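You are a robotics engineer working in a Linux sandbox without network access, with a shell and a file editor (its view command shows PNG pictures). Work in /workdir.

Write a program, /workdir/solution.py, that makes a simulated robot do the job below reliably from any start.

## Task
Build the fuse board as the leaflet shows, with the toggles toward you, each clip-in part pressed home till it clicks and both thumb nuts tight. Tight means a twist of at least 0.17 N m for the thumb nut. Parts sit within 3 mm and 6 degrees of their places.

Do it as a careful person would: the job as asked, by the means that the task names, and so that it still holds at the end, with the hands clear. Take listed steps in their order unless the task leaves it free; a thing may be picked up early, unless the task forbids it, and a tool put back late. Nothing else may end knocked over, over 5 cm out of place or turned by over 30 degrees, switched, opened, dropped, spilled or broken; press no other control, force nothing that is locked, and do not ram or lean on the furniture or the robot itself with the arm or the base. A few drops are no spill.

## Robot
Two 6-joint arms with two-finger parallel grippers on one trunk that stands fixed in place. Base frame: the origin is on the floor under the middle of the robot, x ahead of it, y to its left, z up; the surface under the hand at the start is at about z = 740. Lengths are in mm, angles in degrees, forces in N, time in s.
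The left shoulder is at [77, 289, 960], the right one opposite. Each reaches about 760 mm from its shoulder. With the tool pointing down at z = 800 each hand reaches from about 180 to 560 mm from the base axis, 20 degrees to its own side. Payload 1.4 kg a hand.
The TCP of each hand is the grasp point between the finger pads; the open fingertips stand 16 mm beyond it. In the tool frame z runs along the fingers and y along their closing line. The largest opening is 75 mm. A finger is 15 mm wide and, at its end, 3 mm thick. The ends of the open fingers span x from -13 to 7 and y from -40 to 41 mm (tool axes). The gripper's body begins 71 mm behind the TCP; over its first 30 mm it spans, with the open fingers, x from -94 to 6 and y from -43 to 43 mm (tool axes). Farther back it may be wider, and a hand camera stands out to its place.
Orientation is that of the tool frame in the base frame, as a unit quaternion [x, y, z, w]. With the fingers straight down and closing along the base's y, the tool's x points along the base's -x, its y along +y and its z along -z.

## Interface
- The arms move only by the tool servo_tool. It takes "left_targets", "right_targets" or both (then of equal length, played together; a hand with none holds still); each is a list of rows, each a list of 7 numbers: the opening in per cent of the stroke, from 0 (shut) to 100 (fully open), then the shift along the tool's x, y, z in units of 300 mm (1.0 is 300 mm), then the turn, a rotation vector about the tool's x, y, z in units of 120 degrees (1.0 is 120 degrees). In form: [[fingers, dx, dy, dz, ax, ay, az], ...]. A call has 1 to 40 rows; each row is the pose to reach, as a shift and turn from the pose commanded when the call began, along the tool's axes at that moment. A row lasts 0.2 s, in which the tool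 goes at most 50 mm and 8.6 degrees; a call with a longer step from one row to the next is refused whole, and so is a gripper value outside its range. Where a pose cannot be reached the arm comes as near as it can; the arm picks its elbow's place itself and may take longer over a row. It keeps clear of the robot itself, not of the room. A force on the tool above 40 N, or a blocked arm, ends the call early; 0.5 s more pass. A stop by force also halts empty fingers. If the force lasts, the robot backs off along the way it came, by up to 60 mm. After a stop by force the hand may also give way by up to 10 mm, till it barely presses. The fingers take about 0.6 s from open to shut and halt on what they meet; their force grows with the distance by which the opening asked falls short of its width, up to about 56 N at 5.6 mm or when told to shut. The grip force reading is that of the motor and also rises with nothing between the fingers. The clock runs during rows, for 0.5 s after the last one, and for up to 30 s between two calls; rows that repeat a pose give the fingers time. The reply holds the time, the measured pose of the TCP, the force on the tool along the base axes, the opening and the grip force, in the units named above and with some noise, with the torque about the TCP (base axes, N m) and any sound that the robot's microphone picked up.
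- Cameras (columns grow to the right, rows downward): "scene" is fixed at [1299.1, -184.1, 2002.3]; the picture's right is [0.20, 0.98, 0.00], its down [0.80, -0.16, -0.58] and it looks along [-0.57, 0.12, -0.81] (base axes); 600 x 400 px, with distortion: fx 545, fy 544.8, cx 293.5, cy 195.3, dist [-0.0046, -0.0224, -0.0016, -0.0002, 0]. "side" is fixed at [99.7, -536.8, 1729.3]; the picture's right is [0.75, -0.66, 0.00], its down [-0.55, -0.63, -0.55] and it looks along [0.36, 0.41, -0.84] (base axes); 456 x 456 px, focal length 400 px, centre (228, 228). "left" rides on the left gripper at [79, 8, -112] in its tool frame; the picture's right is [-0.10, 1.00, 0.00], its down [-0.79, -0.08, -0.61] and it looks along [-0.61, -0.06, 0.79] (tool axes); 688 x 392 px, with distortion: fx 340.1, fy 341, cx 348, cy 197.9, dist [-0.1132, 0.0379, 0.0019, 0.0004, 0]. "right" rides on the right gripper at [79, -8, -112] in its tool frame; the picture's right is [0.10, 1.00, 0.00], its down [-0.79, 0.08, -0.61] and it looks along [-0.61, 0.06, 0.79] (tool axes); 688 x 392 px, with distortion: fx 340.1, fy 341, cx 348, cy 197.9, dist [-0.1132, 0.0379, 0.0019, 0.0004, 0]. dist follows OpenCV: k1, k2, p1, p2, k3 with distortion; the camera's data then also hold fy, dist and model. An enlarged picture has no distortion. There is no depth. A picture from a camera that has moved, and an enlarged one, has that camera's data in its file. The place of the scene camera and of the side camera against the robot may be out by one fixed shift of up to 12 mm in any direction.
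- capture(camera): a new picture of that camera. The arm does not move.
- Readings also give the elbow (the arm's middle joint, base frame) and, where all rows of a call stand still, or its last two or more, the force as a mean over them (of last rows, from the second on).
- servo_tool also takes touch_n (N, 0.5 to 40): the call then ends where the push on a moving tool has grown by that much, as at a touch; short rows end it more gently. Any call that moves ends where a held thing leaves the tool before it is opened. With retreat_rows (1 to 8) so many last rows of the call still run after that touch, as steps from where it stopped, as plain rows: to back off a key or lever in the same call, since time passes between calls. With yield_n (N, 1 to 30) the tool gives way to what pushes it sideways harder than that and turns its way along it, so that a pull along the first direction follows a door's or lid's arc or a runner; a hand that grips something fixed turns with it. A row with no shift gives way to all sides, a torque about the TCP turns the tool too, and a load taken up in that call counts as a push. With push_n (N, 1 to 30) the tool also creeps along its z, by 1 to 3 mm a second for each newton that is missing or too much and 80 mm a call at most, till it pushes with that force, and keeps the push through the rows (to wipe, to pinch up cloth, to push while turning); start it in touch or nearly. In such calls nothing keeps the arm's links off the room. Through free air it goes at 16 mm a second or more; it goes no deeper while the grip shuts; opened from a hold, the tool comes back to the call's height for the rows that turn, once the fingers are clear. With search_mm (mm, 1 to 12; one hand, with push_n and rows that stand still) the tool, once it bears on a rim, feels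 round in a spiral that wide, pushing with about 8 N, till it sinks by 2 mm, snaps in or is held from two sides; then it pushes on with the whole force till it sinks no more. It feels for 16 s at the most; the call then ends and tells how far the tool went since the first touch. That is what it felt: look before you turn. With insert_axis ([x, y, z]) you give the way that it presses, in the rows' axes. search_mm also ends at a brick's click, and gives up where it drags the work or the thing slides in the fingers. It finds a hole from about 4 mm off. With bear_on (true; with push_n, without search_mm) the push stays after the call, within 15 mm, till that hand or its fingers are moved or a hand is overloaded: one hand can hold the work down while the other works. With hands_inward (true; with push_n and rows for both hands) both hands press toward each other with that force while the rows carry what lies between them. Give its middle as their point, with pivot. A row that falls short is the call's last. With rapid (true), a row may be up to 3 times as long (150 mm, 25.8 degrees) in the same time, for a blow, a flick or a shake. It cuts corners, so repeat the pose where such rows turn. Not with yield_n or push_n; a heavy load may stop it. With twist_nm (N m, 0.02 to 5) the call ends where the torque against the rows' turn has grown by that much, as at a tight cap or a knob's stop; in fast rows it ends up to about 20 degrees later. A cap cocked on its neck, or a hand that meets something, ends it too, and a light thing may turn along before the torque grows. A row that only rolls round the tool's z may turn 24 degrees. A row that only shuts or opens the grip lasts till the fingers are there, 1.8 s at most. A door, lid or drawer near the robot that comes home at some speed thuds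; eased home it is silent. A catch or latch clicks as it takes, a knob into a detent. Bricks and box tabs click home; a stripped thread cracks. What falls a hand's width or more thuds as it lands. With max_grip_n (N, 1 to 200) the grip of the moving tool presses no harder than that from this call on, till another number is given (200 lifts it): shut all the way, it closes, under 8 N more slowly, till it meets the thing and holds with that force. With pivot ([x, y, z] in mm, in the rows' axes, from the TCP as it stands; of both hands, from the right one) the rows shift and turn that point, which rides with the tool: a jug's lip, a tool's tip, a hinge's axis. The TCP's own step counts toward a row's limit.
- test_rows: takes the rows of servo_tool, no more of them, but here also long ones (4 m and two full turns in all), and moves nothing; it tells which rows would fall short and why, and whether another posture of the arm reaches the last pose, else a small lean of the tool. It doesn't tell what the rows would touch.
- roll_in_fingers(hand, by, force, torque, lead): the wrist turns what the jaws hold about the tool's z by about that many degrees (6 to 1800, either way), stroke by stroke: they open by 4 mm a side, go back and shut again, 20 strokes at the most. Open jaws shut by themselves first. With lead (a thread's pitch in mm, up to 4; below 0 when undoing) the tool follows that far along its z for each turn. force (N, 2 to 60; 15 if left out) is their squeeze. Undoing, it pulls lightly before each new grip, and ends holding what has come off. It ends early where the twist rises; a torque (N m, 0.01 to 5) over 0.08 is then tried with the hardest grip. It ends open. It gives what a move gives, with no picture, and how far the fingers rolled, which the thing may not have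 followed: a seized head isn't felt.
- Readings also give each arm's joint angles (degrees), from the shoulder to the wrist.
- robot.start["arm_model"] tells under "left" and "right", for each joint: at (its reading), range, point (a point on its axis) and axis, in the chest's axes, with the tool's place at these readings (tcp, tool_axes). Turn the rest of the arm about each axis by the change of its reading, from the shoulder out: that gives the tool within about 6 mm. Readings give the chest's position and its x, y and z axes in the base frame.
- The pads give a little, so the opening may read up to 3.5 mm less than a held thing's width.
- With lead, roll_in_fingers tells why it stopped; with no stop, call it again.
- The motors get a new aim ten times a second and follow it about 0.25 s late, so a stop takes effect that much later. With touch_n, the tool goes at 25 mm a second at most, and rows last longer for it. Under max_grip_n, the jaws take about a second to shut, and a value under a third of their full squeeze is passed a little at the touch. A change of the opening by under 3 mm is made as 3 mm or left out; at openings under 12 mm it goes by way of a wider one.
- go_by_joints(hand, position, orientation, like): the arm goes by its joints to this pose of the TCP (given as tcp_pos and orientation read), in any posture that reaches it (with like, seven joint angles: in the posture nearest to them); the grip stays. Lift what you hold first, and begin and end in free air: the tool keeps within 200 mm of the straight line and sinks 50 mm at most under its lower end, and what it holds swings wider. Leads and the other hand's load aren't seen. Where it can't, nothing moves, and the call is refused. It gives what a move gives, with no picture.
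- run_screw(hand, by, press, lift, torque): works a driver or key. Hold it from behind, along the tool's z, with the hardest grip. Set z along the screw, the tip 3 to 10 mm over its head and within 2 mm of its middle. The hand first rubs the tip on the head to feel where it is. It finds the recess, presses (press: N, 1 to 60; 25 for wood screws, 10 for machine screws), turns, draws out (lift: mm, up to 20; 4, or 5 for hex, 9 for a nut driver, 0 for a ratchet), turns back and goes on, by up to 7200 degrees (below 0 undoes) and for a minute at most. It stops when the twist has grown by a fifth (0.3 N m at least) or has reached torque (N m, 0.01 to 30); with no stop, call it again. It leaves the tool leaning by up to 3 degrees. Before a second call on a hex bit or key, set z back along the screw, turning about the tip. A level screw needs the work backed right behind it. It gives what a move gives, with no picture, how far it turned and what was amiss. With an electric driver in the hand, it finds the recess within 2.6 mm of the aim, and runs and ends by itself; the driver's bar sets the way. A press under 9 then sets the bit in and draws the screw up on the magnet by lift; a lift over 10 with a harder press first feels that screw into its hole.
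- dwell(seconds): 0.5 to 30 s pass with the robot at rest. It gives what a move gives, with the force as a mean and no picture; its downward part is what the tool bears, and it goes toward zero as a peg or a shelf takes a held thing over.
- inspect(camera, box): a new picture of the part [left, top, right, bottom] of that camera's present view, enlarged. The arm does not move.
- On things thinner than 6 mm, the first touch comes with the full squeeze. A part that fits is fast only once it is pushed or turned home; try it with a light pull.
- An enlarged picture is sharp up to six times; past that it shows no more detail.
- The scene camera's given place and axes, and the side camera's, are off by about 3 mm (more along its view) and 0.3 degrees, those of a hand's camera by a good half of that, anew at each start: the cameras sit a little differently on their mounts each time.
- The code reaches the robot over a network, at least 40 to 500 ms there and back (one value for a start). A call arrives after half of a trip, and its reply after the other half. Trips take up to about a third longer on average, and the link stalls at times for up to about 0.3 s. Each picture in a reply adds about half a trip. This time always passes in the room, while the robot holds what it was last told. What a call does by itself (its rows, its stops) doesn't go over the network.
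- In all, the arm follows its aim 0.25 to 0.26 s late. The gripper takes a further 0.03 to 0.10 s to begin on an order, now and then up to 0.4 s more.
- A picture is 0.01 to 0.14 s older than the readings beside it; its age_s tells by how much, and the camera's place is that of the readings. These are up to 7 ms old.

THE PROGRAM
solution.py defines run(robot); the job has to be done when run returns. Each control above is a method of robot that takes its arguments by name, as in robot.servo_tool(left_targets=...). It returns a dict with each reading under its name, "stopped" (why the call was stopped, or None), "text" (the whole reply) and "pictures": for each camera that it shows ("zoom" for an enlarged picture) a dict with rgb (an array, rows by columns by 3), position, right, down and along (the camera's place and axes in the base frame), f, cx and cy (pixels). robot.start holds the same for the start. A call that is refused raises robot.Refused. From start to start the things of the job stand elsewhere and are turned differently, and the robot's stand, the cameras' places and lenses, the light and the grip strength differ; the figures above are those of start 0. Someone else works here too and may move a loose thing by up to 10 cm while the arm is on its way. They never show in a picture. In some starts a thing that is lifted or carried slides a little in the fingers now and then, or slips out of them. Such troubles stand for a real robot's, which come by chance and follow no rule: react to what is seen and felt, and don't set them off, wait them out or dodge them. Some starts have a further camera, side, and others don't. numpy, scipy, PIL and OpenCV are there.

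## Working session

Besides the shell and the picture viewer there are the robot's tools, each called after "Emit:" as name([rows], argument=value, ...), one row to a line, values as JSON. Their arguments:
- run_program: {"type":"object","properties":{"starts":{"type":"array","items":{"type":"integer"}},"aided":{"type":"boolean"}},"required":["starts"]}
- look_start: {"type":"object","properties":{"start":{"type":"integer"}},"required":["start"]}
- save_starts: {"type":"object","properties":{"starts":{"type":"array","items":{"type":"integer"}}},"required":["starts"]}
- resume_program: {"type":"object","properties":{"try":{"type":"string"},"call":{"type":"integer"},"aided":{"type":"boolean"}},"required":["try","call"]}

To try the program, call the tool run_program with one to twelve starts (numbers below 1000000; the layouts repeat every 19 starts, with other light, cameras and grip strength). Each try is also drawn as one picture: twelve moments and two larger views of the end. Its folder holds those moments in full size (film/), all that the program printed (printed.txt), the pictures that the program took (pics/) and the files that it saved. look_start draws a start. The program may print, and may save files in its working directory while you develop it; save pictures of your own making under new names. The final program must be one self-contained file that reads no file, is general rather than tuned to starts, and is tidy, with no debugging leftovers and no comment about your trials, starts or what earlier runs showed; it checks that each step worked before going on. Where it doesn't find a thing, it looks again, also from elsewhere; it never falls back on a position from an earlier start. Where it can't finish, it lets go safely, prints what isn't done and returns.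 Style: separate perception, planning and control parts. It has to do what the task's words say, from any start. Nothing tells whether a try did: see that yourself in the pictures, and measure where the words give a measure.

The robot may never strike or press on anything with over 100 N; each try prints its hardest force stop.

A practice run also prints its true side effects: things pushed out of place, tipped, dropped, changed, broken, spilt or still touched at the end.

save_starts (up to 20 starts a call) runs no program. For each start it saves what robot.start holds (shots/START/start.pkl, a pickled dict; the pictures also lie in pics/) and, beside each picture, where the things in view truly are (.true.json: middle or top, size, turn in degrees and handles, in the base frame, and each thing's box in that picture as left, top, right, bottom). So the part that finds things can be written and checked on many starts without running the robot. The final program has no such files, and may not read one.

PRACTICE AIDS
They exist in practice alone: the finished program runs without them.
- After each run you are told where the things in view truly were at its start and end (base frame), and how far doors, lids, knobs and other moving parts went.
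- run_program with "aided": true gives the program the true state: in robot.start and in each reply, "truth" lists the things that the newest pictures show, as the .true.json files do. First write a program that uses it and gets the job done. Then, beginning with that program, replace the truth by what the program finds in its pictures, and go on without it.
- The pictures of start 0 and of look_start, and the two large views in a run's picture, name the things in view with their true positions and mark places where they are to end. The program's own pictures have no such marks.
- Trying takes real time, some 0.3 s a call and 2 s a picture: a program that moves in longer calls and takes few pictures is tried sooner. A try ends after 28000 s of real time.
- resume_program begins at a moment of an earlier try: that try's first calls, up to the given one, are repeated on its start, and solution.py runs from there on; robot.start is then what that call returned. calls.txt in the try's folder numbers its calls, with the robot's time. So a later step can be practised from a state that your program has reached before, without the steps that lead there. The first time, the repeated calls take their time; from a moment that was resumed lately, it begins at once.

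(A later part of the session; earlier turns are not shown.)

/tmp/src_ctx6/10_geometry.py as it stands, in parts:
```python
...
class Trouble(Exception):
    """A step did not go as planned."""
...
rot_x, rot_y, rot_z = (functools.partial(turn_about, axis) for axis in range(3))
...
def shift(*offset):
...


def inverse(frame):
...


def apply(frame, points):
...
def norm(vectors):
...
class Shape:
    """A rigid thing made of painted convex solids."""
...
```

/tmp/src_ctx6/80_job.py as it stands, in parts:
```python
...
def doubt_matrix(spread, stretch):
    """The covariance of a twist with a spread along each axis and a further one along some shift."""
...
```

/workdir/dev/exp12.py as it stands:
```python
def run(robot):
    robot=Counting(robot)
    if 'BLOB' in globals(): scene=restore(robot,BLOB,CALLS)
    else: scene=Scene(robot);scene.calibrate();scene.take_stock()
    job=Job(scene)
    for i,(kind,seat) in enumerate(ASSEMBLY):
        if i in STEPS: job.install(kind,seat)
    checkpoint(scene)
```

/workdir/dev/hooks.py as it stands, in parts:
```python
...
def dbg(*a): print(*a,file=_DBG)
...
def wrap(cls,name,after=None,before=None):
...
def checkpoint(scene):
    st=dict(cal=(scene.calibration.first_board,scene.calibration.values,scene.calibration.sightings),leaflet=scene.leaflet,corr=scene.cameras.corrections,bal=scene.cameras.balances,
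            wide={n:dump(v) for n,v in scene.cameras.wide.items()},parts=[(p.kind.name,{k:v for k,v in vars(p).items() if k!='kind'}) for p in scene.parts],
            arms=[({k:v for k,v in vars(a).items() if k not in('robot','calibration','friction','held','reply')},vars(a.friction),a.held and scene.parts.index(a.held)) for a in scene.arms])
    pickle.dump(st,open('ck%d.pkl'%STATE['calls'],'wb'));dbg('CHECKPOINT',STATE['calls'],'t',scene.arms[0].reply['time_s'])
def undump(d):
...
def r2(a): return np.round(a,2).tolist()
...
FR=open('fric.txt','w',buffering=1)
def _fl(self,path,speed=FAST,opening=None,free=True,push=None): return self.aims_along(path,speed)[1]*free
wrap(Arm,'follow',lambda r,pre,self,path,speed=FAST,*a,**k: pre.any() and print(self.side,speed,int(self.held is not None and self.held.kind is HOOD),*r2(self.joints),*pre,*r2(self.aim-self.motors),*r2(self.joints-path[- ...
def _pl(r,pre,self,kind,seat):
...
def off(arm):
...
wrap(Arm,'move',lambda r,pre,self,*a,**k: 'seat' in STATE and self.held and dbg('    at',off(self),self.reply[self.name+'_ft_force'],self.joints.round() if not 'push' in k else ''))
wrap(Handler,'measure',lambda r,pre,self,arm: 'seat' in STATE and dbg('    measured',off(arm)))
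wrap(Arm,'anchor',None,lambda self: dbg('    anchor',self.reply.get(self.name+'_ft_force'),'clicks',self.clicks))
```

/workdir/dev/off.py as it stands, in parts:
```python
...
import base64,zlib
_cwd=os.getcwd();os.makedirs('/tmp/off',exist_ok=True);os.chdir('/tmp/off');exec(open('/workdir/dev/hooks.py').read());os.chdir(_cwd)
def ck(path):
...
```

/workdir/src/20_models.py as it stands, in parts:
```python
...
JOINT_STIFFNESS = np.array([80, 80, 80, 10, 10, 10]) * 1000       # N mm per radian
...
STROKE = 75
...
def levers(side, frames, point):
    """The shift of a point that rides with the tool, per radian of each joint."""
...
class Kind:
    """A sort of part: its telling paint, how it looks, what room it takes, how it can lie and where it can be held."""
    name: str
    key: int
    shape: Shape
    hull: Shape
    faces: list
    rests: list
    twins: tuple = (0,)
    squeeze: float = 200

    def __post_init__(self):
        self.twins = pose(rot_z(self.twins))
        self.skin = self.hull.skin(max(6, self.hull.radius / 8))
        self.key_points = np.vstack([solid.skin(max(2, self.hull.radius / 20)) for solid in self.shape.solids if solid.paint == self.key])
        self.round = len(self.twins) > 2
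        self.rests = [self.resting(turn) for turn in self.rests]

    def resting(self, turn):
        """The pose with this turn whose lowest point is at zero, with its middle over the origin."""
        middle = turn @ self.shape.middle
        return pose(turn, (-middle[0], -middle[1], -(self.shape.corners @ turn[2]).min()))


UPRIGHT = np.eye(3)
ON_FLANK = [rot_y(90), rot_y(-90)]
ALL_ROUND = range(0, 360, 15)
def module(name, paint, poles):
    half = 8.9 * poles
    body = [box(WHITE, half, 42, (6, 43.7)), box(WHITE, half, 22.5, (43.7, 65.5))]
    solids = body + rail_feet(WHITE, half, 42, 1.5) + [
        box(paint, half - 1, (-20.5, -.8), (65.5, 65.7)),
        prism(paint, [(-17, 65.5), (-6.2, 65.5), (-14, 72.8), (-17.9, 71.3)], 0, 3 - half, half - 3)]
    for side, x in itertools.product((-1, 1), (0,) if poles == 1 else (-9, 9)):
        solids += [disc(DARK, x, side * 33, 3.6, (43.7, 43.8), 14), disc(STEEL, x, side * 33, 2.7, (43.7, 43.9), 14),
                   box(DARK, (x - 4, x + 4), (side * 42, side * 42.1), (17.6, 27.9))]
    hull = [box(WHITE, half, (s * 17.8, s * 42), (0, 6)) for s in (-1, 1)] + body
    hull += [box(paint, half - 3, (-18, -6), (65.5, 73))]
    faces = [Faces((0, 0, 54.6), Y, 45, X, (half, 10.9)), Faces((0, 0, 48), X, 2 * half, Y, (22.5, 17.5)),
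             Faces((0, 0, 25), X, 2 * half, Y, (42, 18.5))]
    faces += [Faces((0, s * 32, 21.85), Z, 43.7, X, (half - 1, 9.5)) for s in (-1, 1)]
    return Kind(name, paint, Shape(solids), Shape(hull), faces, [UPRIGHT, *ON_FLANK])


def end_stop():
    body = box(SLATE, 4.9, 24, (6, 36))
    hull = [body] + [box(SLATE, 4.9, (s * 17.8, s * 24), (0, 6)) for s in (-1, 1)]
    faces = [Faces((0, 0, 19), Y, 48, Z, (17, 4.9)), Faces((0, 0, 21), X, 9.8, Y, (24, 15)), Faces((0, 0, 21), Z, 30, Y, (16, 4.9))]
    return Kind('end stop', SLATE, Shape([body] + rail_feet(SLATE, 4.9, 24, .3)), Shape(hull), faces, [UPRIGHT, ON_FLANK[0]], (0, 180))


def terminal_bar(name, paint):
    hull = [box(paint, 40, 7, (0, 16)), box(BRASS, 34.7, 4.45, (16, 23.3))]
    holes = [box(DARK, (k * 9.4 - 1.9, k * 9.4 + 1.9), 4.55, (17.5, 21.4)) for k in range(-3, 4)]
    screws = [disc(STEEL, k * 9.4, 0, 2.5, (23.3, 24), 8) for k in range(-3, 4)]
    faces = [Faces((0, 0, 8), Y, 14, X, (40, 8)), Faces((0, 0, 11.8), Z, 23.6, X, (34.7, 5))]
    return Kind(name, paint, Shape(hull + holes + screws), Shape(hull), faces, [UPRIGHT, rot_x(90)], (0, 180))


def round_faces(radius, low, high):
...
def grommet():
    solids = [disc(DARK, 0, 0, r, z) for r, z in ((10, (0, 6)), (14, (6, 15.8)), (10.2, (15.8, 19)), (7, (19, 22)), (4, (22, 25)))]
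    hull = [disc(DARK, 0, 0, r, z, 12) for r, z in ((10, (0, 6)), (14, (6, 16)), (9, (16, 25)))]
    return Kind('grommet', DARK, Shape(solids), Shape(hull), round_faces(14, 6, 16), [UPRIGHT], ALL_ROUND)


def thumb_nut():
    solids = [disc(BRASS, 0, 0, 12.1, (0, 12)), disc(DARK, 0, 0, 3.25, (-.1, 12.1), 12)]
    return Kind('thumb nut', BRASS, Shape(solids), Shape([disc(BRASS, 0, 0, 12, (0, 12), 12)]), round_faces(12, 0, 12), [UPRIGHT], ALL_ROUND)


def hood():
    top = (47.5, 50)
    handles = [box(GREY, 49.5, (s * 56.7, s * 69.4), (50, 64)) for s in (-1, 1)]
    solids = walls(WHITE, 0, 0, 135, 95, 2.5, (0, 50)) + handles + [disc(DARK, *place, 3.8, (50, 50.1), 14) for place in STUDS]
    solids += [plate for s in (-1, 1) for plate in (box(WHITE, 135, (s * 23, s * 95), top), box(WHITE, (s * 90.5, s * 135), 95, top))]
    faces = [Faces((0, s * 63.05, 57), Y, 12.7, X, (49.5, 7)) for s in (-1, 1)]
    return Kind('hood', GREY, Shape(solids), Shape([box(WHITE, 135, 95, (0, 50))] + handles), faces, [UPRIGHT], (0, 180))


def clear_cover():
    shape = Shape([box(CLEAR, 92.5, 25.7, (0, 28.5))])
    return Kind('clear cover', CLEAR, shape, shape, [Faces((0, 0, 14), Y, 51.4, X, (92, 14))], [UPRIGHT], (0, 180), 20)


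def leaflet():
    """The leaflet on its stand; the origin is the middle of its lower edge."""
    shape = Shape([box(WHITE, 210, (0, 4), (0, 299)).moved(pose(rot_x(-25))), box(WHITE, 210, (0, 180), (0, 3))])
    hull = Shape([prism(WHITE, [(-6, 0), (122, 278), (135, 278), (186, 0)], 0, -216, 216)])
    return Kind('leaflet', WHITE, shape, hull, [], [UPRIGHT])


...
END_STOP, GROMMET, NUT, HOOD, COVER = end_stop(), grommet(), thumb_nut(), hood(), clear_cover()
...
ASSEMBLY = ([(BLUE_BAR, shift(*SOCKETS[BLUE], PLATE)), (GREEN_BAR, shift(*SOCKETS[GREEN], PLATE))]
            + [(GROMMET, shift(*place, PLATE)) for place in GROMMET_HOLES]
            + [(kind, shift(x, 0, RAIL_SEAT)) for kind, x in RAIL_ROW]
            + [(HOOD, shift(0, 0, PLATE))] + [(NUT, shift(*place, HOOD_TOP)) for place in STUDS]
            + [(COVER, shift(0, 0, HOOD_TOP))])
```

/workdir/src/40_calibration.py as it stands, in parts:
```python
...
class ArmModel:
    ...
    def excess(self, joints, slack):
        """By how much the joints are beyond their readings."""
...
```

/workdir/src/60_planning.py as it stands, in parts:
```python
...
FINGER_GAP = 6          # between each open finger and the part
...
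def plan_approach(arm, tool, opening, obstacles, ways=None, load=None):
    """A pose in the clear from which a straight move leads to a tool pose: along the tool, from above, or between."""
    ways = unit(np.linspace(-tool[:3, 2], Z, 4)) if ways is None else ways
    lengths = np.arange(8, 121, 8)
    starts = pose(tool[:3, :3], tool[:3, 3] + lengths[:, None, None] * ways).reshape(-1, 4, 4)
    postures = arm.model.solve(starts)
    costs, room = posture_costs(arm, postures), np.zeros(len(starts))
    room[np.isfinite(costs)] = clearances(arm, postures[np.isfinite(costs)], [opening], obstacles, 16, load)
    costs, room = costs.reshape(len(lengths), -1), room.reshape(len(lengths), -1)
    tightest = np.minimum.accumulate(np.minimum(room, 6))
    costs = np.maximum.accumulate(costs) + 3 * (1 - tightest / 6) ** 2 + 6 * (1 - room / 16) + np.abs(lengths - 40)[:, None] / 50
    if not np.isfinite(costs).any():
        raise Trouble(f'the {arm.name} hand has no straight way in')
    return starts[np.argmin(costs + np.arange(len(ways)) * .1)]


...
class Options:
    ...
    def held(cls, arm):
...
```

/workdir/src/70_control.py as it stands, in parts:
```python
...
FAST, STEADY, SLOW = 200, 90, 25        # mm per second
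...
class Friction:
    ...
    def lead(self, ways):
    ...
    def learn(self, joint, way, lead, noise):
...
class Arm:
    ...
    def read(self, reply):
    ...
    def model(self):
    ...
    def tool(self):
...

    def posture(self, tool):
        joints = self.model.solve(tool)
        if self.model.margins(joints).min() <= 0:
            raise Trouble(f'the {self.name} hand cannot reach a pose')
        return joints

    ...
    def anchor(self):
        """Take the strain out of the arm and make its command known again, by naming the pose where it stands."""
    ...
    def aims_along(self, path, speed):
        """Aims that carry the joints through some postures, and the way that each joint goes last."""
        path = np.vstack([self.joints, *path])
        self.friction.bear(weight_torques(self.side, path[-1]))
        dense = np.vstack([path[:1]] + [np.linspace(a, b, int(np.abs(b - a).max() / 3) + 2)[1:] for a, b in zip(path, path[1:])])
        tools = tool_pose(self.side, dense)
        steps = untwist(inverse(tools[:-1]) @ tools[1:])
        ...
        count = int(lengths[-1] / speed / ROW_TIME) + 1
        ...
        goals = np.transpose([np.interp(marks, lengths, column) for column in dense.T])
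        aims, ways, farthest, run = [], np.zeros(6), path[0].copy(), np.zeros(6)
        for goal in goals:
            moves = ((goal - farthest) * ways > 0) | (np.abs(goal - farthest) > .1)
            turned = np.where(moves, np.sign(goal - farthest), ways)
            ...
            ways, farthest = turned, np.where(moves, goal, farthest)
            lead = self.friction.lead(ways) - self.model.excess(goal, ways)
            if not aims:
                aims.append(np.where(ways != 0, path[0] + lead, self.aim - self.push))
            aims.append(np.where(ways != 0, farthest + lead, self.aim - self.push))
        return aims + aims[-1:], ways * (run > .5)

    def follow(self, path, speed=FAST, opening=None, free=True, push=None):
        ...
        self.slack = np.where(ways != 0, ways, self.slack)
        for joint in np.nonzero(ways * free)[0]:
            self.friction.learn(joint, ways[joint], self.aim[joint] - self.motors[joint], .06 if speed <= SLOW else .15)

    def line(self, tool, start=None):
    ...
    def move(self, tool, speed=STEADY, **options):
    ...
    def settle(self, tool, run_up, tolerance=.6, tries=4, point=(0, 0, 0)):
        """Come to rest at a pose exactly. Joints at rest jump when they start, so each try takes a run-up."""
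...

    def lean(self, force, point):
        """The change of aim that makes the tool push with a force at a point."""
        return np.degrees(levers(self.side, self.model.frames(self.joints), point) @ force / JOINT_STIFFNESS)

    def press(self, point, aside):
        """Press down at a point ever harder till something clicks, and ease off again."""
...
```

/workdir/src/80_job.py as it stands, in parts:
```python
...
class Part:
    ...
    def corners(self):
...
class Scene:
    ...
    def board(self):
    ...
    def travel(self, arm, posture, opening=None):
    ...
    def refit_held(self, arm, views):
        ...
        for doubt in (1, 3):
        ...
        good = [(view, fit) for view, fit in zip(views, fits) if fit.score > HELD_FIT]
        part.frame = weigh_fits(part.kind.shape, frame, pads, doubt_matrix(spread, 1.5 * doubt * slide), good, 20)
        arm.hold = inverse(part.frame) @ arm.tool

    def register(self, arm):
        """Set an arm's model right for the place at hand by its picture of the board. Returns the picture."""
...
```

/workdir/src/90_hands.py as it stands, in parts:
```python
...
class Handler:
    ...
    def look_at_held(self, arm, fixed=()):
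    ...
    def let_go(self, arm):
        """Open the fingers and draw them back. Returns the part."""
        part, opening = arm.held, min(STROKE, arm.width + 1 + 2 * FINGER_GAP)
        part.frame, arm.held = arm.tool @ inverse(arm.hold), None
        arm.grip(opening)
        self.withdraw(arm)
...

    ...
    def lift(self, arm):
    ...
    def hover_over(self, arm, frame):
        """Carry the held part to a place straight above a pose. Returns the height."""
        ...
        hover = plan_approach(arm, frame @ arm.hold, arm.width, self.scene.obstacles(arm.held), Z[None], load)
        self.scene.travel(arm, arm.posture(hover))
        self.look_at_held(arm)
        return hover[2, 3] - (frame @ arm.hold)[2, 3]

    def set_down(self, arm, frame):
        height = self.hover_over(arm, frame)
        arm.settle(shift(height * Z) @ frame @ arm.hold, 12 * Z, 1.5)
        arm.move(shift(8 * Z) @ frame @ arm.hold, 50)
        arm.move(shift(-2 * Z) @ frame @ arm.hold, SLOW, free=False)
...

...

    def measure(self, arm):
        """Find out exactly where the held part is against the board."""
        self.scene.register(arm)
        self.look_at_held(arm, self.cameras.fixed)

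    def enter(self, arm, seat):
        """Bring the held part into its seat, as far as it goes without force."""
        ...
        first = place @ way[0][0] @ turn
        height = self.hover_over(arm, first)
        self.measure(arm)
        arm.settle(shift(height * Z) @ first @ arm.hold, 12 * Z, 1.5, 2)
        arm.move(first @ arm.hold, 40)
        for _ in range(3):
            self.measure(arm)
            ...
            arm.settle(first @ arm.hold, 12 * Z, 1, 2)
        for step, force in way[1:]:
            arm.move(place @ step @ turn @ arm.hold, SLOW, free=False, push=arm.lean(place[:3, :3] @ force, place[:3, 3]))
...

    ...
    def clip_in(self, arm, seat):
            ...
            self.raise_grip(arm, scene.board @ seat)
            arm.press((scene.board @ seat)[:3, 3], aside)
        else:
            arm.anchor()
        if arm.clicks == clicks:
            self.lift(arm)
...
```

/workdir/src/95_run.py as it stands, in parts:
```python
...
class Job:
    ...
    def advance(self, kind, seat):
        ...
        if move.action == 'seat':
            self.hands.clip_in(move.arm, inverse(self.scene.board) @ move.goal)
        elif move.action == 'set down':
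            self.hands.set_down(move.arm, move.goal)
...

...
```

View /tmp/m.jpg

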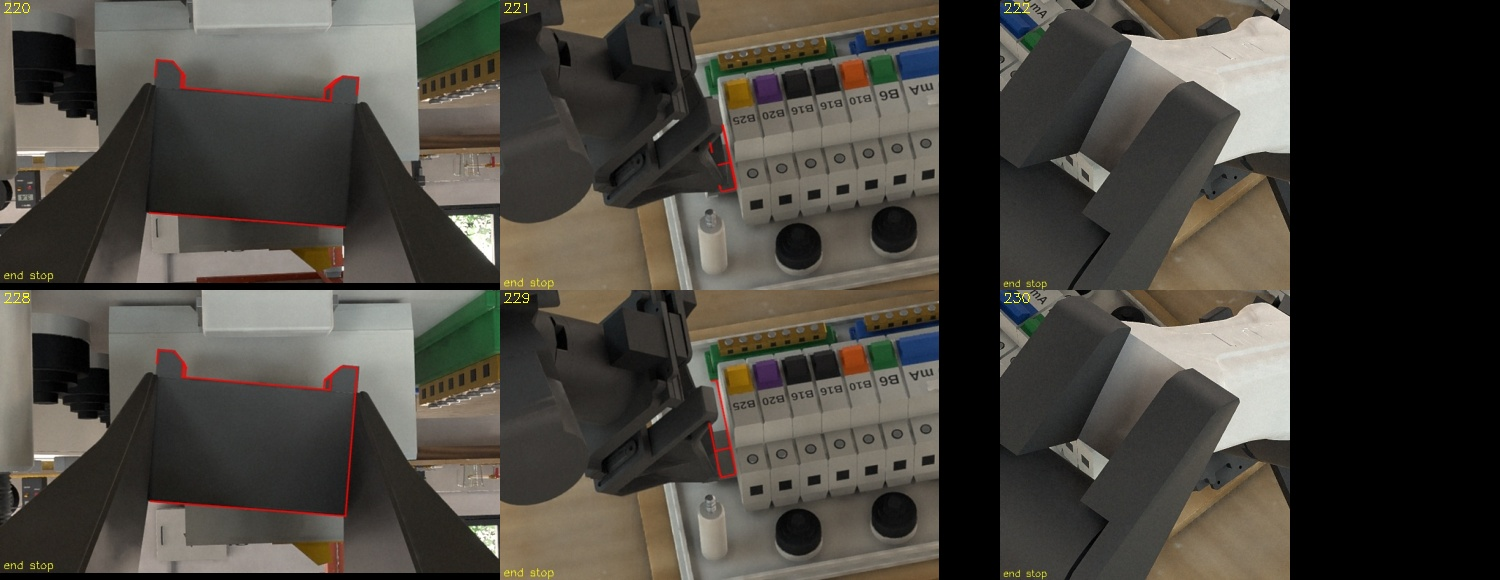

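```bash
cd /workdir && python3 - <<'E'
def sub(path, old, new, count=1):
    s=open(path).read()
    assert old in s, (path, old)
    open(path,'w').write(s.replace(old,new,count))
sub('src/80_job.py',"doubt_matrix(spread, 1.5 * doubt * slide), good, 20)","doubt_matrix(spread, 1.5 * doubt * slide), good,\n                                150 / part.kind.shape.radius if len(views) > 1 else 20)")
sub('src/90_hands.py','''    def measure(self, arm):
        """Find out exactly where the held part is against the board."""
        self.scene.register(arm)
        self.look_at_held(arm, self.cameras.fixed)
''','''    def measure(self, arm, fixed=()):
        """Find out exactly where the held part is against the board."""
        self.scene.register(arm)
        self.look_at_held(arm, fixed)
''')
sub('src/90_hands.py','''        self.measure(arm)
        arm.settle(shift(height''','''        self.measure(arm, self.cameras.fixed)
        arm.settle(shift(height''')
sub('src/90_hands.py','''        self.scene.travel(arm, arm.posture(hover))
        self.look_at_held(arm)
        return hover''','''        self.scene.travel(arm, arm.posture(hover))
        return hover''')
sub('src/90_hands.py','''        height = self.hover_over(arm, frame)
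        arm.settle(''','''        height = self.hover_over(arm, frame)
        self.look_at_held(arm)
        arm.settle(''')
open('src/90_hands.py','a').write('''
    def lay_on(self, arm, seat):
        """Put the hood over the rail's parts and the studs."""
        scene, part = self.scene, arm.held
        self.enter(arm, seat)
        arm.anchor()
        if apply(inverse(scene.board @ seat) @ arm.tool @ inverse(arm.hold), part.kind.hull.corners[:4])[:, 2].mean() > 2.5:
            self.lift(arm)
            raise Trouble(f'the {part.kind.name} did not go down')
        self.let_go(arm)
        part.frame, part.seated = scene.board @ seat, True
''')
sub('src/95_run.py','''            self.hands.clip_in(move.arm, inverse(self.scene.board) @ move.goal)
''','''            fit = {HOOD: self.hands.lay_on}.get(kind, self.hands.clip_in)
            fit(move.arm, inverse(self.scene.board) @ move.goal)
''')
sub('dev/hooks.py',"lambda r,pre,self,arm: 'seat' in STATE and dbg('    measured'","lambda r,pre,self,arm,*a: 'seat' in STATE and dbg('    measured'")
sub('dev/hooks.py',"'t',scene.arms[0].reply['time_s']","'t',max(a.reply['time_s'] for a in scene.arms)")
E
python3 dev/resume.py runs/037_start0/ck883.pkl "VERB=2;STEPS=[15]" && dev/build.sh dev/hooks.py dev/exp12.py dev/blob.py dev/tail.py
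```

```text
2245 solution.py
```

Emit:
resume_program(try="037_start0", call=883, aided=true)

```text
start 0: the program ran to its end; ended at 1787 s after 117 calls; force stops 0; side effects: none; picture: runs/038_start0/film.png
truly, at the start (base frame, mm): fuse board hood middle [681.0, 383.0, 772.0], turned -62.0 degrees; red toggle main switch middle [704.0, -395.0, 758.0], turned 148.0 degrees; blue toggle safety switch middle [370.0, -521.0, 758.0], turned -96.0 degrees; green toggle breaker middle [506.0, -345.0, 776.0], turned -84.0 degrees; orange toggle breaker middle [446.0, -208.0, 776.0], turned -77.0 degrees; black toggle breaker middle [481.0, -397.0, 776.0], turned -81.0 degrees; black toggle breaker middle [588.0, -390.0, 776.0], turned -90.0 degrees; purple toggle breaker middle [438.0, -269.0, 776.0], turned -67.0 degrees; yellow toggle breaker middle [462.0, -446.0, 776.0], turned -97.0 degrees; end stop middle [600.0, -248.0, 745.0], turned -64.0 degrees; end stop middle [532.0, -199.0, 745.0], turned 172.0 degrees; blue terminal bar middle [273.0, -298.0, 747.0], turned -94.0 degrees; green terminal bar middle [338.0, -160.0, 747.0], turned -74.0 degrees; cable grommet middle [292.0, 272.0, 752.0], turned 15.0 degrees; cable grommet middle [250.0, 376.0, 752.0], turned 55.0 degrees; cable grommet middle [357.0, 4.0, 752.0], turned 35.0 degrees
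truly, at the end (base frame, mm): fuse board hood middle [484.0, 1.0, 789.0], turned -90.0 degrees; red toggle main switch middle [485.0, 72.0, 796.0], turned -89.0 degrees; blue toggle safety switch middle [485.0, 36.0, 796.0], turned -90.0 degrees; green toggle breaker middle [507.0, -346.0, 776.0], turned -83.0 degrees; orange toggle breaker middle [485.0, 9.0, 795.0], turned -90.0 degrees; black toggle breaker middle [485.0, -8.0, 795.0], turned -90.0 degrees; black toggle breaker middle [485.0, -30.0, 795.0], turned -90.0 degrees; purple toggle breaker middle [485.0, -51.0, 796.0], turned -90.0 degrees; yellow toggle breaker middle [485.0, -69.0, 795.0], turned -90.0 degrees; end stop middle [485.0, -95.0, 778.0], turned -87.0 degrees; end stop middle [485.0, 96.0, 777.0], turned 90.0 degrees; blue terminal bar middle [413.0, 46.0, 769.0], turned -90.0 degrees; green terminal bar middle [413.0, -50.0, 769.0], turned 90.0 degrees; cable grommet middle [553.0, -60.0, 770.0], turned -84.0 degrees; cable grommet middle [553.0, 0.0, 770.0], turned -38.0 degrees; cable grommet middle [553.0, 60.0, 770.0], turned 6.0 degrees
```

```bash
cd /workdir; grep -v "CHECK" runs/038_start0/dbg.txt | cut -c1-150 | awk '/STEP/{n++} {print}' | grep -v "follow . 90" | head -70; grep -c . runs/038_start0/dbg.txt; grep "TROUBLE\|MOVE\|CHECK" runs/038_start0/dbg.txt | cut -c1-200
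```

```text
STEP 15 hood
MOVE hood left seat 4.8 at [680. 385.] grip [ -7.7 -63.   67.7] [ 0.8  0.  -0.6] [-0.6  0.  -0.8] 12.7 goal [483.8   0.1 757. ] 1s
      follow r 200 miss [0.1, -0.19, 0.1, -0.36, -0.06, 0.36] [1.3 0.4 0.1]
      follow l 200 miss [-0.55, 1.51, -3.37, 0.32, 0.81, -0.33] [ 7.1 10.3  1.2]
      match left 0.80 n153 [-0.2 -0.9 -0.8  0.3 -0.1  0.1] v001
      follow l 25 miss [-0.15, 0.81, -4.37, 1.8, -0.11, -0.49] [ 8.1  4.3 13.5]
      follow l 25 miss [0.08, 0.25, -1.48, -0.21, 0.18, 0.11] [5.7 1.6 4.9]
    settle 2 [-4.7  5.8 -2.  -0.9 -0.   1.1]
      follow l 40 miss [-0.16, -0.37, 0.1, -0.47, 0.16, 0.07] [1.9 2.6 3. ]
      follow l 25 miss [-0.01, 0.35, -1.29, 0.98, 0.05, 0.37] [0.8 0.5 2.4]
      follow l 25 miss [-0.01, 0.31, 0.02, -0.5, -0.83, -0.38] [ 1.3 -1.5 -1.2]
    reach [-0.2  0.5  2.3  0.1 -0.8  0.5] q [-17.  70.  45.  52.  38. -73.]
    grip left (0, 200) 13.6 55.7
      follow l 50 miss [0.05, 1.68, -1.28, 2.85, -0.0, -0.03] [ -8.4  -3.1 -10.8]
      match left 0.68 n157 [-0.9 -0.8  0.3 -0.1  0.4 -0.1] v002
    refit [-0.9 -0.3  0.1 -0.1  0.3 -0.2] TRUE-est [ 0.8 -0.8 -1.3] tilt 4 yaw -62.0
      follow l 200 miss [-1.33, -0.28, 1.74, 1.47, 1.76, 0.76] [ -4.   17.6 -11.3]
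    register [ 3.5 -1.3  2.5  0.2  0.3 -0.2] v003
      match left 0.73 n142 [ 1.9 -0.4  1.8 -0.   0.1 -0.5] v004
      match scene 0.73 n444 [-0.1  3.1 -1.8 -0.2 -0.  -0.9] v005
      match side 0.76 n385 [-2.5  3.4 -2.3 -0.2 -0.1 -0.7] v006
    refit [ 1.9  1.1  0.  -0.2 -0.  -0.8] TRUE-est [ 2.4 -0.5  3.7] tilt 7 yaw -87.0
    measured [-28.2  -9.   25.6  -6.9   1.8   3.4]
      follow l 25 miss [-1.17, 0.12, 0.63, 4.41, 1.69, 0.07] [ -8.6  18.5 -11.9]
      follow l 25 miss [-0.79, -0.09, 0.51, 4.41, 2.19, 0.31] [ -8.9  16.7 -10.6]
    settle 2 [18.6 -8.5 -7.2  0.4  3.7 -4.4]
      follow l 40 miss [-0.7, -0.85, 1.37, 3.39, 1.6, 1.0] [-10.8  15.   -7.2]
    at [-22.6 -15.6  27.5  -7.2   1.9   2.2] [-1.2, 13.7, 9.3] [ 25.  30. 104.  21.  42. -49.]
    register [-1.6  2.5 -2.1 -0.3 -0.2  0. ] v007
      match left 0.75 n136 [ 0.  -1.3  1.7 -0.8 -0.1 -0.3] v008
    refit [ 0.2 -0.7  1.3 -0.7 -0.1 -0.4] TRUE-est [-0.3  2.5  2.3] tilt 7 yaw -87.0
    measured [-24.2 -13.3  29.   -7.    1.6   3.3]
      follow l 25 miss [-0.75, -0.46, 0.96, 3.22, 1.76, 1.9] [-9.1 14.6 -7.8]
      follow l 25 miss [-0.51, -0.38, 0.42, 3.8, 1.84, 1.5] [-9.  13.  -6.6]
    settle 2 [13.1 -9.  -6.3  0.4  3.  -4.7]
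    register [ 0.8  1.2  0.3 -0.1  0.2 -0.1] v009
      match left 0.75 n132 [-0.1 -0.8  0.  -1.7 -1.  -0. ] v010
    refit [-0.1 -0.5  0.4 -1.3 -0.9 -0. ] TRUE-est [-0.5  4.3  3.1] tilt 7 yaw -86.0
    measured [-22.3 -12.   27.2  -6.7   1.4   3.7]
      follow l 25 miss [-1.15, 0.07, 0.88, 2.28, 1.15, 1.65] [-5.5 14.9 -8.9]
      follow l 25 miss [-0.72, -0.07, 0.57, 2.58, 1.74, 1.4] [-5.6 12.9 -7.7]
    settle 2 [14.  -5.6 -5.5 -0.   2.5 -4.2]
    register [ 1.   0.1 -0.3  0.   0.   0.1] v011
      match left 0.76 n131 [ 0.2 -0.5 -0.4 -0.7 -0.8 -0.4] v012
    refit [ 0.  -0.2  0.2 -0.5 -0.7 -0.3] TRUE-est [0.2 5.3 2.4] tilt 7 yaw -86.0
    measured [-22.   -9.7  26.9  -6.7   1.    3.1]
      follow l 25 miss [-0.43, -0.06, 0.42, 2.58, -2.43, 0.38] [-12.3   3.2  -0.1]
      follow l 25 miss [0.25, -0.42, -0.2, 0.29, 0.15, 1.08] [-1.2 -1.6  3.6]
    settle 2 [-3.8 -1.3 -0.8 -0.1  0.  -0.7]
      follow l 25 miss [-1.29, -1.06, -0.19, 1.33, -4.14, 0.68] [-2.6  1.5 14.6]
    at [ 1.1 -5.8 31.5 -5.8 -4.3 -0.1] [-4.3, 15.4, 12.3] 
      follow l 25 miss [-0.71, -0.75, 0.27, 1.49, -3.43, 1.19] [-8.   0.7  8.6]
    at [  2.9 -14.9  24.3  -6.7  -3.2  -0.1] [-1.1, 21.1, 15.1] 
      follow l 25 miss [-0.16, -1.93, 0.38, 2.08, -2.37, 2.45] [-10.6  -0.6  13.5]
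    at [  1.8 -14.7  25.6  -3.4  -1.5   0.6] [-1.6, 19.0, 13.9] 
      follow l 25 miss [-0.2, -3.46, -0.19, 3.91, -2.61, 2.72] [-10.7  -1.1  25.7]
    at [  2.6 -14.9  22.3  -3.5  -1.8   0.6] [-9.2, 23.8, 24.5] 
    anchor [-9.2, 23.8, 24.5] clicks 0
      follow l 50 miss [2.87, 0.71, 0.15, -3.18, 1.69, -3.86] [ -0.1 -19.3  -4.9]
TROUBLE the hood did not go down [('advance', 2106), ('lay_on', 2074)]
MOVE hood left seat 1.4 at [477. -20.] grip [ -6.5 -62.4  68.2] [ 0.8 -0.  -0.6] [-0.6  0.  -0.8] 14.6 goal [483.8   0.1 757. ] 0s
      follow l 200 miss [4.18, -1.42, -0.05, -8.4, -9.14, -2.1] [-13.4 -53.6  37.7]
    register [0. 0. 0. 0. 0. 0.] v013
      match left 0.55 n154 [ 1.6 -0.4 -2.1  2.5  2.9  1.4] v014
      match scene 0.78 n428 [ 0.7  1.2 -2.9  2.6  2.9  1.3] v015
      match side 0.77 n356 [ 0.6  1.9 -2.2  2.6  3.1  1.1] v016
    refit [ 0.8  0.7 -1.7  2.   2.7  1. ] TRUE-est [-0.7 -0.7  1.2] tilt 10 yaw -104.0
    measured [ 75.2 -11.3  98.3   3.2 -10.1 -12.5]
      follow l 25 miss [2.76, 0.62, 0.29, -2.46, -4.61, -2.73] [-16.2 -26.9   4.5]
      follow l 25 miss [2.18, -0.55, -0.14, -1.28, -4.9, -1.03] [-14.8 -23.7  14.6]
178
CHECKPOINT 883 t 0
MOVE hood left seat 4.8 at [680. 385.] grip [ -7.7 -63.   67.7] [ 0.8  0.  -0.6] [-0.6  0.  -0.8] 12.7 goal [483.8   0.1 757. ] 1s
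CHECKPOINT 898 t 1600.0
TROUBLE the hood did not go down [('advance', 2106), ('lay_on', 2074)]
CHECKPOINT 935 t 1667.0
MOVE hood left seat 1.4 at [477. -20.] grip [ -6.5 -62.4  68.2] [ 0.8 -0.  -0.6] [-0.6  0.  -0.8] 14.6 goal [483.8   0.1 757. ] 0s
CHECKPOINT 935 t 1667.0
TROUBLE the hood did not go down [('advance', 2106), ('lay_on', 2074)]
CHECKPOINT 969 t 1735.4
MOVE hood left seat 1.2 at [471. -42.] grip [ -5.  -62.9  68.4] [ 0.8  0.  -0.6] [-0.6  0.  -0.8] 14.6 goal [483.8   0.1 757. ] 0s
CHECKPOINT 969 t 1735.4
CHECKPOINT 1000 t 1786.9
```

```bash
cd /workdir && python3 - <<'E'
def sub(path, old, new, count=1):
    s=open(path).read()
    assert old in s, (path, old)
    open(path,'w').write(s.replace(old,new,count))
m='src/20_models.py'
sub(m,'''    rests: list
    twins: tuple = (0,)
''','''    rests: list
    weight: float
    twins: tuple = (0,)
''')
sub(m,"Shape(hull), faces, [UPRIGHT, *ON_FLANK])","Shape(hull), faces, [UPRIGHT, *ON_FLANK], poles)")
sub(m,"[UPRIGHT, ON_FLANK[0]], (0, 180))","[UPRIGHT, ON_FLANK[0]], .15, (0, 180))")
sub(m,"[UPRIGHT, rot_x(90)], (0, 180))","[UPRIGHT, rot_x(90)], .5, (0, 180))")
sub(m,"round_faces(14, 6, 16), [UPRIGHT], ALL_ROUND)","round_faces(14, 6, 16), [UPRIGHT], .1, ALL_ROUND)")
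sub(m,"round_faces(12, 0, 12), [UPRIGHT], ALL_ROUND)","round_faces(12, 0, 12), [UPRIGHT], .3, ALL_ROUND)")
sub(m,"+ handles), faces, [UPRIGHT], (0, 180))","+ handles), faces, [UPRIGHT], 3, (0, 180))")
sub(m,"[UPRIGHT], (0, 180), 20)","[UPRIGHT], .5, (0, 180), 20)")
sub(m,"shape, hull, [], [UPRIGHT])","shape, hull, [], [UPRIGHT], 0)")
sub(m,"how it can lie and where it can be held.","where it can be held,\n    how it can lie, its weight in N, the turns that leave it the same, and how hard it may be squeezed.")
c='src/70_control.py'
sub(c,'''    def posture(self, tool):''','''    def burden(self, joints):
        """The change of aim that bears the held part's weight."""
        if not self.held:
            return np.zeros(6)
        middle = apply(self.model.tool(joints) @ inverse(self.hold), self.held.kind.shape.middle)
        return self.lean(self.held.kind.weight * Z, middle, joints)

    def posture(self, tool):''')
sub(c,"lead = self.friction.lead(ways) - self.model.excess(goal, ways)","lead = self.friction.lead(ways) + self.burden(goal) - self.model.excess(goal, ways)")
sub(c,'''        for joint in np.nonzero(ways * free)[0]:
            self.friction.learn(joint, ways[joint], self.aim[joint] - self.motors[joint], .06 if speed <= SLOW else .15)
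''','''        leads = self.aim - self.motors - self.burden(self.joints)
        for joint in np.nonzero(ways * free)[0]:
            self.friction.learn(joint, ways[joint], leads[joint], .06 if speed <= SLOW else .15)
''')
sub(c,'''    def lean(self, force, point):
        """The change of aim that makes the tool push with a force at a point."""
        return np.degrees(levers(self.side, self.model.frames(self.joints), point) @ force / JOINT_STIFFNESS)''','''    def lean(self, force, point, joints=None):
        """The change of aim that makes the tool push with a force at a point."""
        frames = self.model.frames(self.joints if joints is None else joints)
        return np.degrees(levers(self.side, frames, point) @ force / JOINT_STIFFNESS)''')
# joints that do not move keep their place in the band when the burden changes
sub(c,'''            if not aims:
                aims.append(np.where(ways != 0, path[0] + lead, self.aim - self.push))
            aims.append(np.where(ways != 0, farthest + lead, self.aim - self.push))
''','''            still = self.motors + self.burden(goal) + resting
            if not aims:
                aims.append(np.where(ways != 0, path[0] + lead, still))
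            aims.append(np.where(ways != 0, farthest + lead, still))
''')
sub(c,'''        aims, ways, farthest, run = [], np.zeros(6), path[0].copy(), np.zeros(6)
''','''        aims, ways, farthest, run = [], np.zeros(6), path[0].copy(), np.zeros(6)
        resting = np.clip(self.aim - self.push - self.motors - self.burden(path[0]), self.friction.lead(-.7), self.friction.lead(.7))
''')
p='src/60_planning.py'
sub(p,"    tightest = np.minimum.accumulate(np.minimum(room, 6))\n","    tightest = np.minimum.accumulate(np.minimum(room, 6)) if load is None else 6\n")
h='src/90_hands.py'
s=open(h).read()
i=s.index("        height = self.hover_over(arm, first)");j=s.index("        for step, force in way[1:]:")
s=s[:i]+'''        height = self.hover_over(arm, first)
        self.line_up(arm, shift(height * Z) @ first, 3.5, self.cameras.fixed)
        arm.move(first @ arm.hold, 40)
        self.line_up(arm, first, 2.2)
'''+s[j:]
s=s.replace('''    def measure(self, arm, fixed=()):
        """Find out exactly where the held part is against the board."""
        self.scene.register(arm)
        self.look_at_held(arm, fixed)
''','''    def line_up(self, arm, frame, tolerance, fixed=()):
        """Hold a part still at a pose over the board, as checked by the cameras."""
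        corners = arm.held.kind.hull.corners
        for attempt in range(6):
            self.scene.register(arm)
            self.look_at_held(arm, () if attempt else fixed)
            misses = apply(arm.held.frame, corners) - apply(frame, corners)
            if norm(misses * (1, 1, .5)).max() < tolerance * (1 + attempt / 6):
                return
            arm.settle(frame @ arm.hold, 12 * Z, 1, 2)
        raise Trouble(f'the {arm.held.kind.name} cannot be held still over its seat')
''')
s=s.replace('''        part, opening = arm.held, min(STROKE, arm.width + 1 + 2 * FINGER_GAP)
        part.frame, arm.held''','''        part, opening = arm.held, min(STROKE, arm.width + 1 + 2 * FINGER_GAP)
        arm.anchor()
        part.frame, arm.held''')
s=s.replace('''            arm.press((scene.board @ seat)[:3, 3], aside)
        else:
            arm.anchor()
''','''            arm.press((scene.board @ seat)[:3, 3], aside)
''')
open(h,'w').write(s)
s=open('dev/hooks.py').read()
s=s.replace("wrap(Handler,'measure',lambda r,pre,self,arm,*a: 'seat' in STATE and dbg('    measured',off(arm)))","wrap(Handler,'look_at_held',lambda r,pre,self,arm,*a: 'seat' in STATE and dbg('    measured',off(arm)))")
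s=s.replace("int(self.held is not None and self.held.kind is HOOD),*r2(self.joints),*pre,*r2(self.aim-self.motors),*r2(self.joints-path[-1]),file=FR)","[k for k,_ in ASSEMBLY].index(self.held.kind) if self.held else -1,*r2(self.joints),*pre,*r2(self.aim-self.motors),*r2(self.joints-path[-1]),*r2(self.burden(self.joints)/(self.held.kind.weight if self.held else 1)),file=FR)")
open('dev/hooks.py','w').write(s)
E
python3 dev/resume.py runs/013_start0/ck82.pkl "VERB=2;STEPS=[15]" && dev/build.sh dev/hooks.py dev/exp12.py dev/blob.py dev/tail.py
```

```text
2259 solution.py
```

Emit:
resume_program(try="013_start0", call=82, aided=true)

```text
start 0: the program ran to its end; ended at 270 s after 119 calls; force stops 0; side effects: fuse hood is still touched; picture: runs/039_start0/film.png
truly, at the start (base frame, mm): fuse board hood middle [681.0, 383.0, 772.0], turned -62.0 degrees; red toggle main switch middle [704.0, -395.0, 758.0], turned 148.0 degrees; blue toggle safety switch middle [370.0, -521.0, 758.0], turned -96.0 degrees; green toggle breaker middle [506.0, -345.0, 776.0], turned -84.0 degrees; orange toggle breaker middle [446.0, -208.0, 776.0], turned -77.0 degrees; black toggle breaker middle [481.0, -397.0, 776.0], turned -81.0 degrees; black toggle breaker middle [588.0, -390.0, 776.0], turned -90.0 degrees; purple toggle breaker middle [438.0, -269.0, 776.0], turned -67.0 degrees; yellow toggle breaker middle [462.0, -446.0, 776.0], turned -97.0 degrees; end stop middle [600.0, -248.0, 745.0], turned -64.0 degrees; end stop middle [532.0, -199.0, 745.0], turned 172.0 degrees; blue terminal bar middle [273.0, -298.0, 747.0], turned -94.0 degrees; green terminal bar middle [338.0, -160.0, 747.0], turned -74.0 degrees; cable grommet middle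 [292.0, 272.0, 752.0], turned 15.0 degrees; cable grommet middle [250.0, 376.0, 752.0], turned 55.0 degrees; cable grommet middle [357.0, 4.0, 752.0], turned 35.0 degrees
truly, at the end (base frame, mm): fuse board hood middle [485.0, 3.0, 865.0], turned -90.0 degrees; red toggle main switch middle [704.0, -395.0, 758.0], turned 148.0 degrees; blue toggle safety switch middle [370.0, -521.0, 758.0], turned -96.0 degrees; green toggle breaker middle [506.0, -345.0, 776.0], turned -84.0 degrees; orange toggle breaker middle [446.0, -208.0, 776.0], turned -77.0 degrees; black toggle breaker middle [481.0, -397.0, 776.0], turned -81.0 degrees; black toggle breaker middle [588.0, -390.0, 776.0], turned -90.0 degrees; purple toggle breaker middle [438.0, -269.0, 776.0], turned -67.0 degrees; yellow toggle breaker middle [462.0, -446.0, 776.0], turned -97.0 degrees; end stop middle [600.0, -248.0, 745.0], turned -64.0 degrees; end stop middle [532.0, -199.0, 745.0], turned 172.0 degrees; blue terminal bar middle [273.0, -298.0, 747.0], turned -94.0 degrees; green terminal bar middle [338.0, -160.0, 747.0], turned -74.0 degrees; cable grommet middle [292.0, 272.0, 752.0], turned 15.0 degrees; cable grommet middle [250.0, 376.0, 752.0], turned 55.0 degrees; cable grommet middle [357.0, 4.0, 752.0], turned 35.0 degrees
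```

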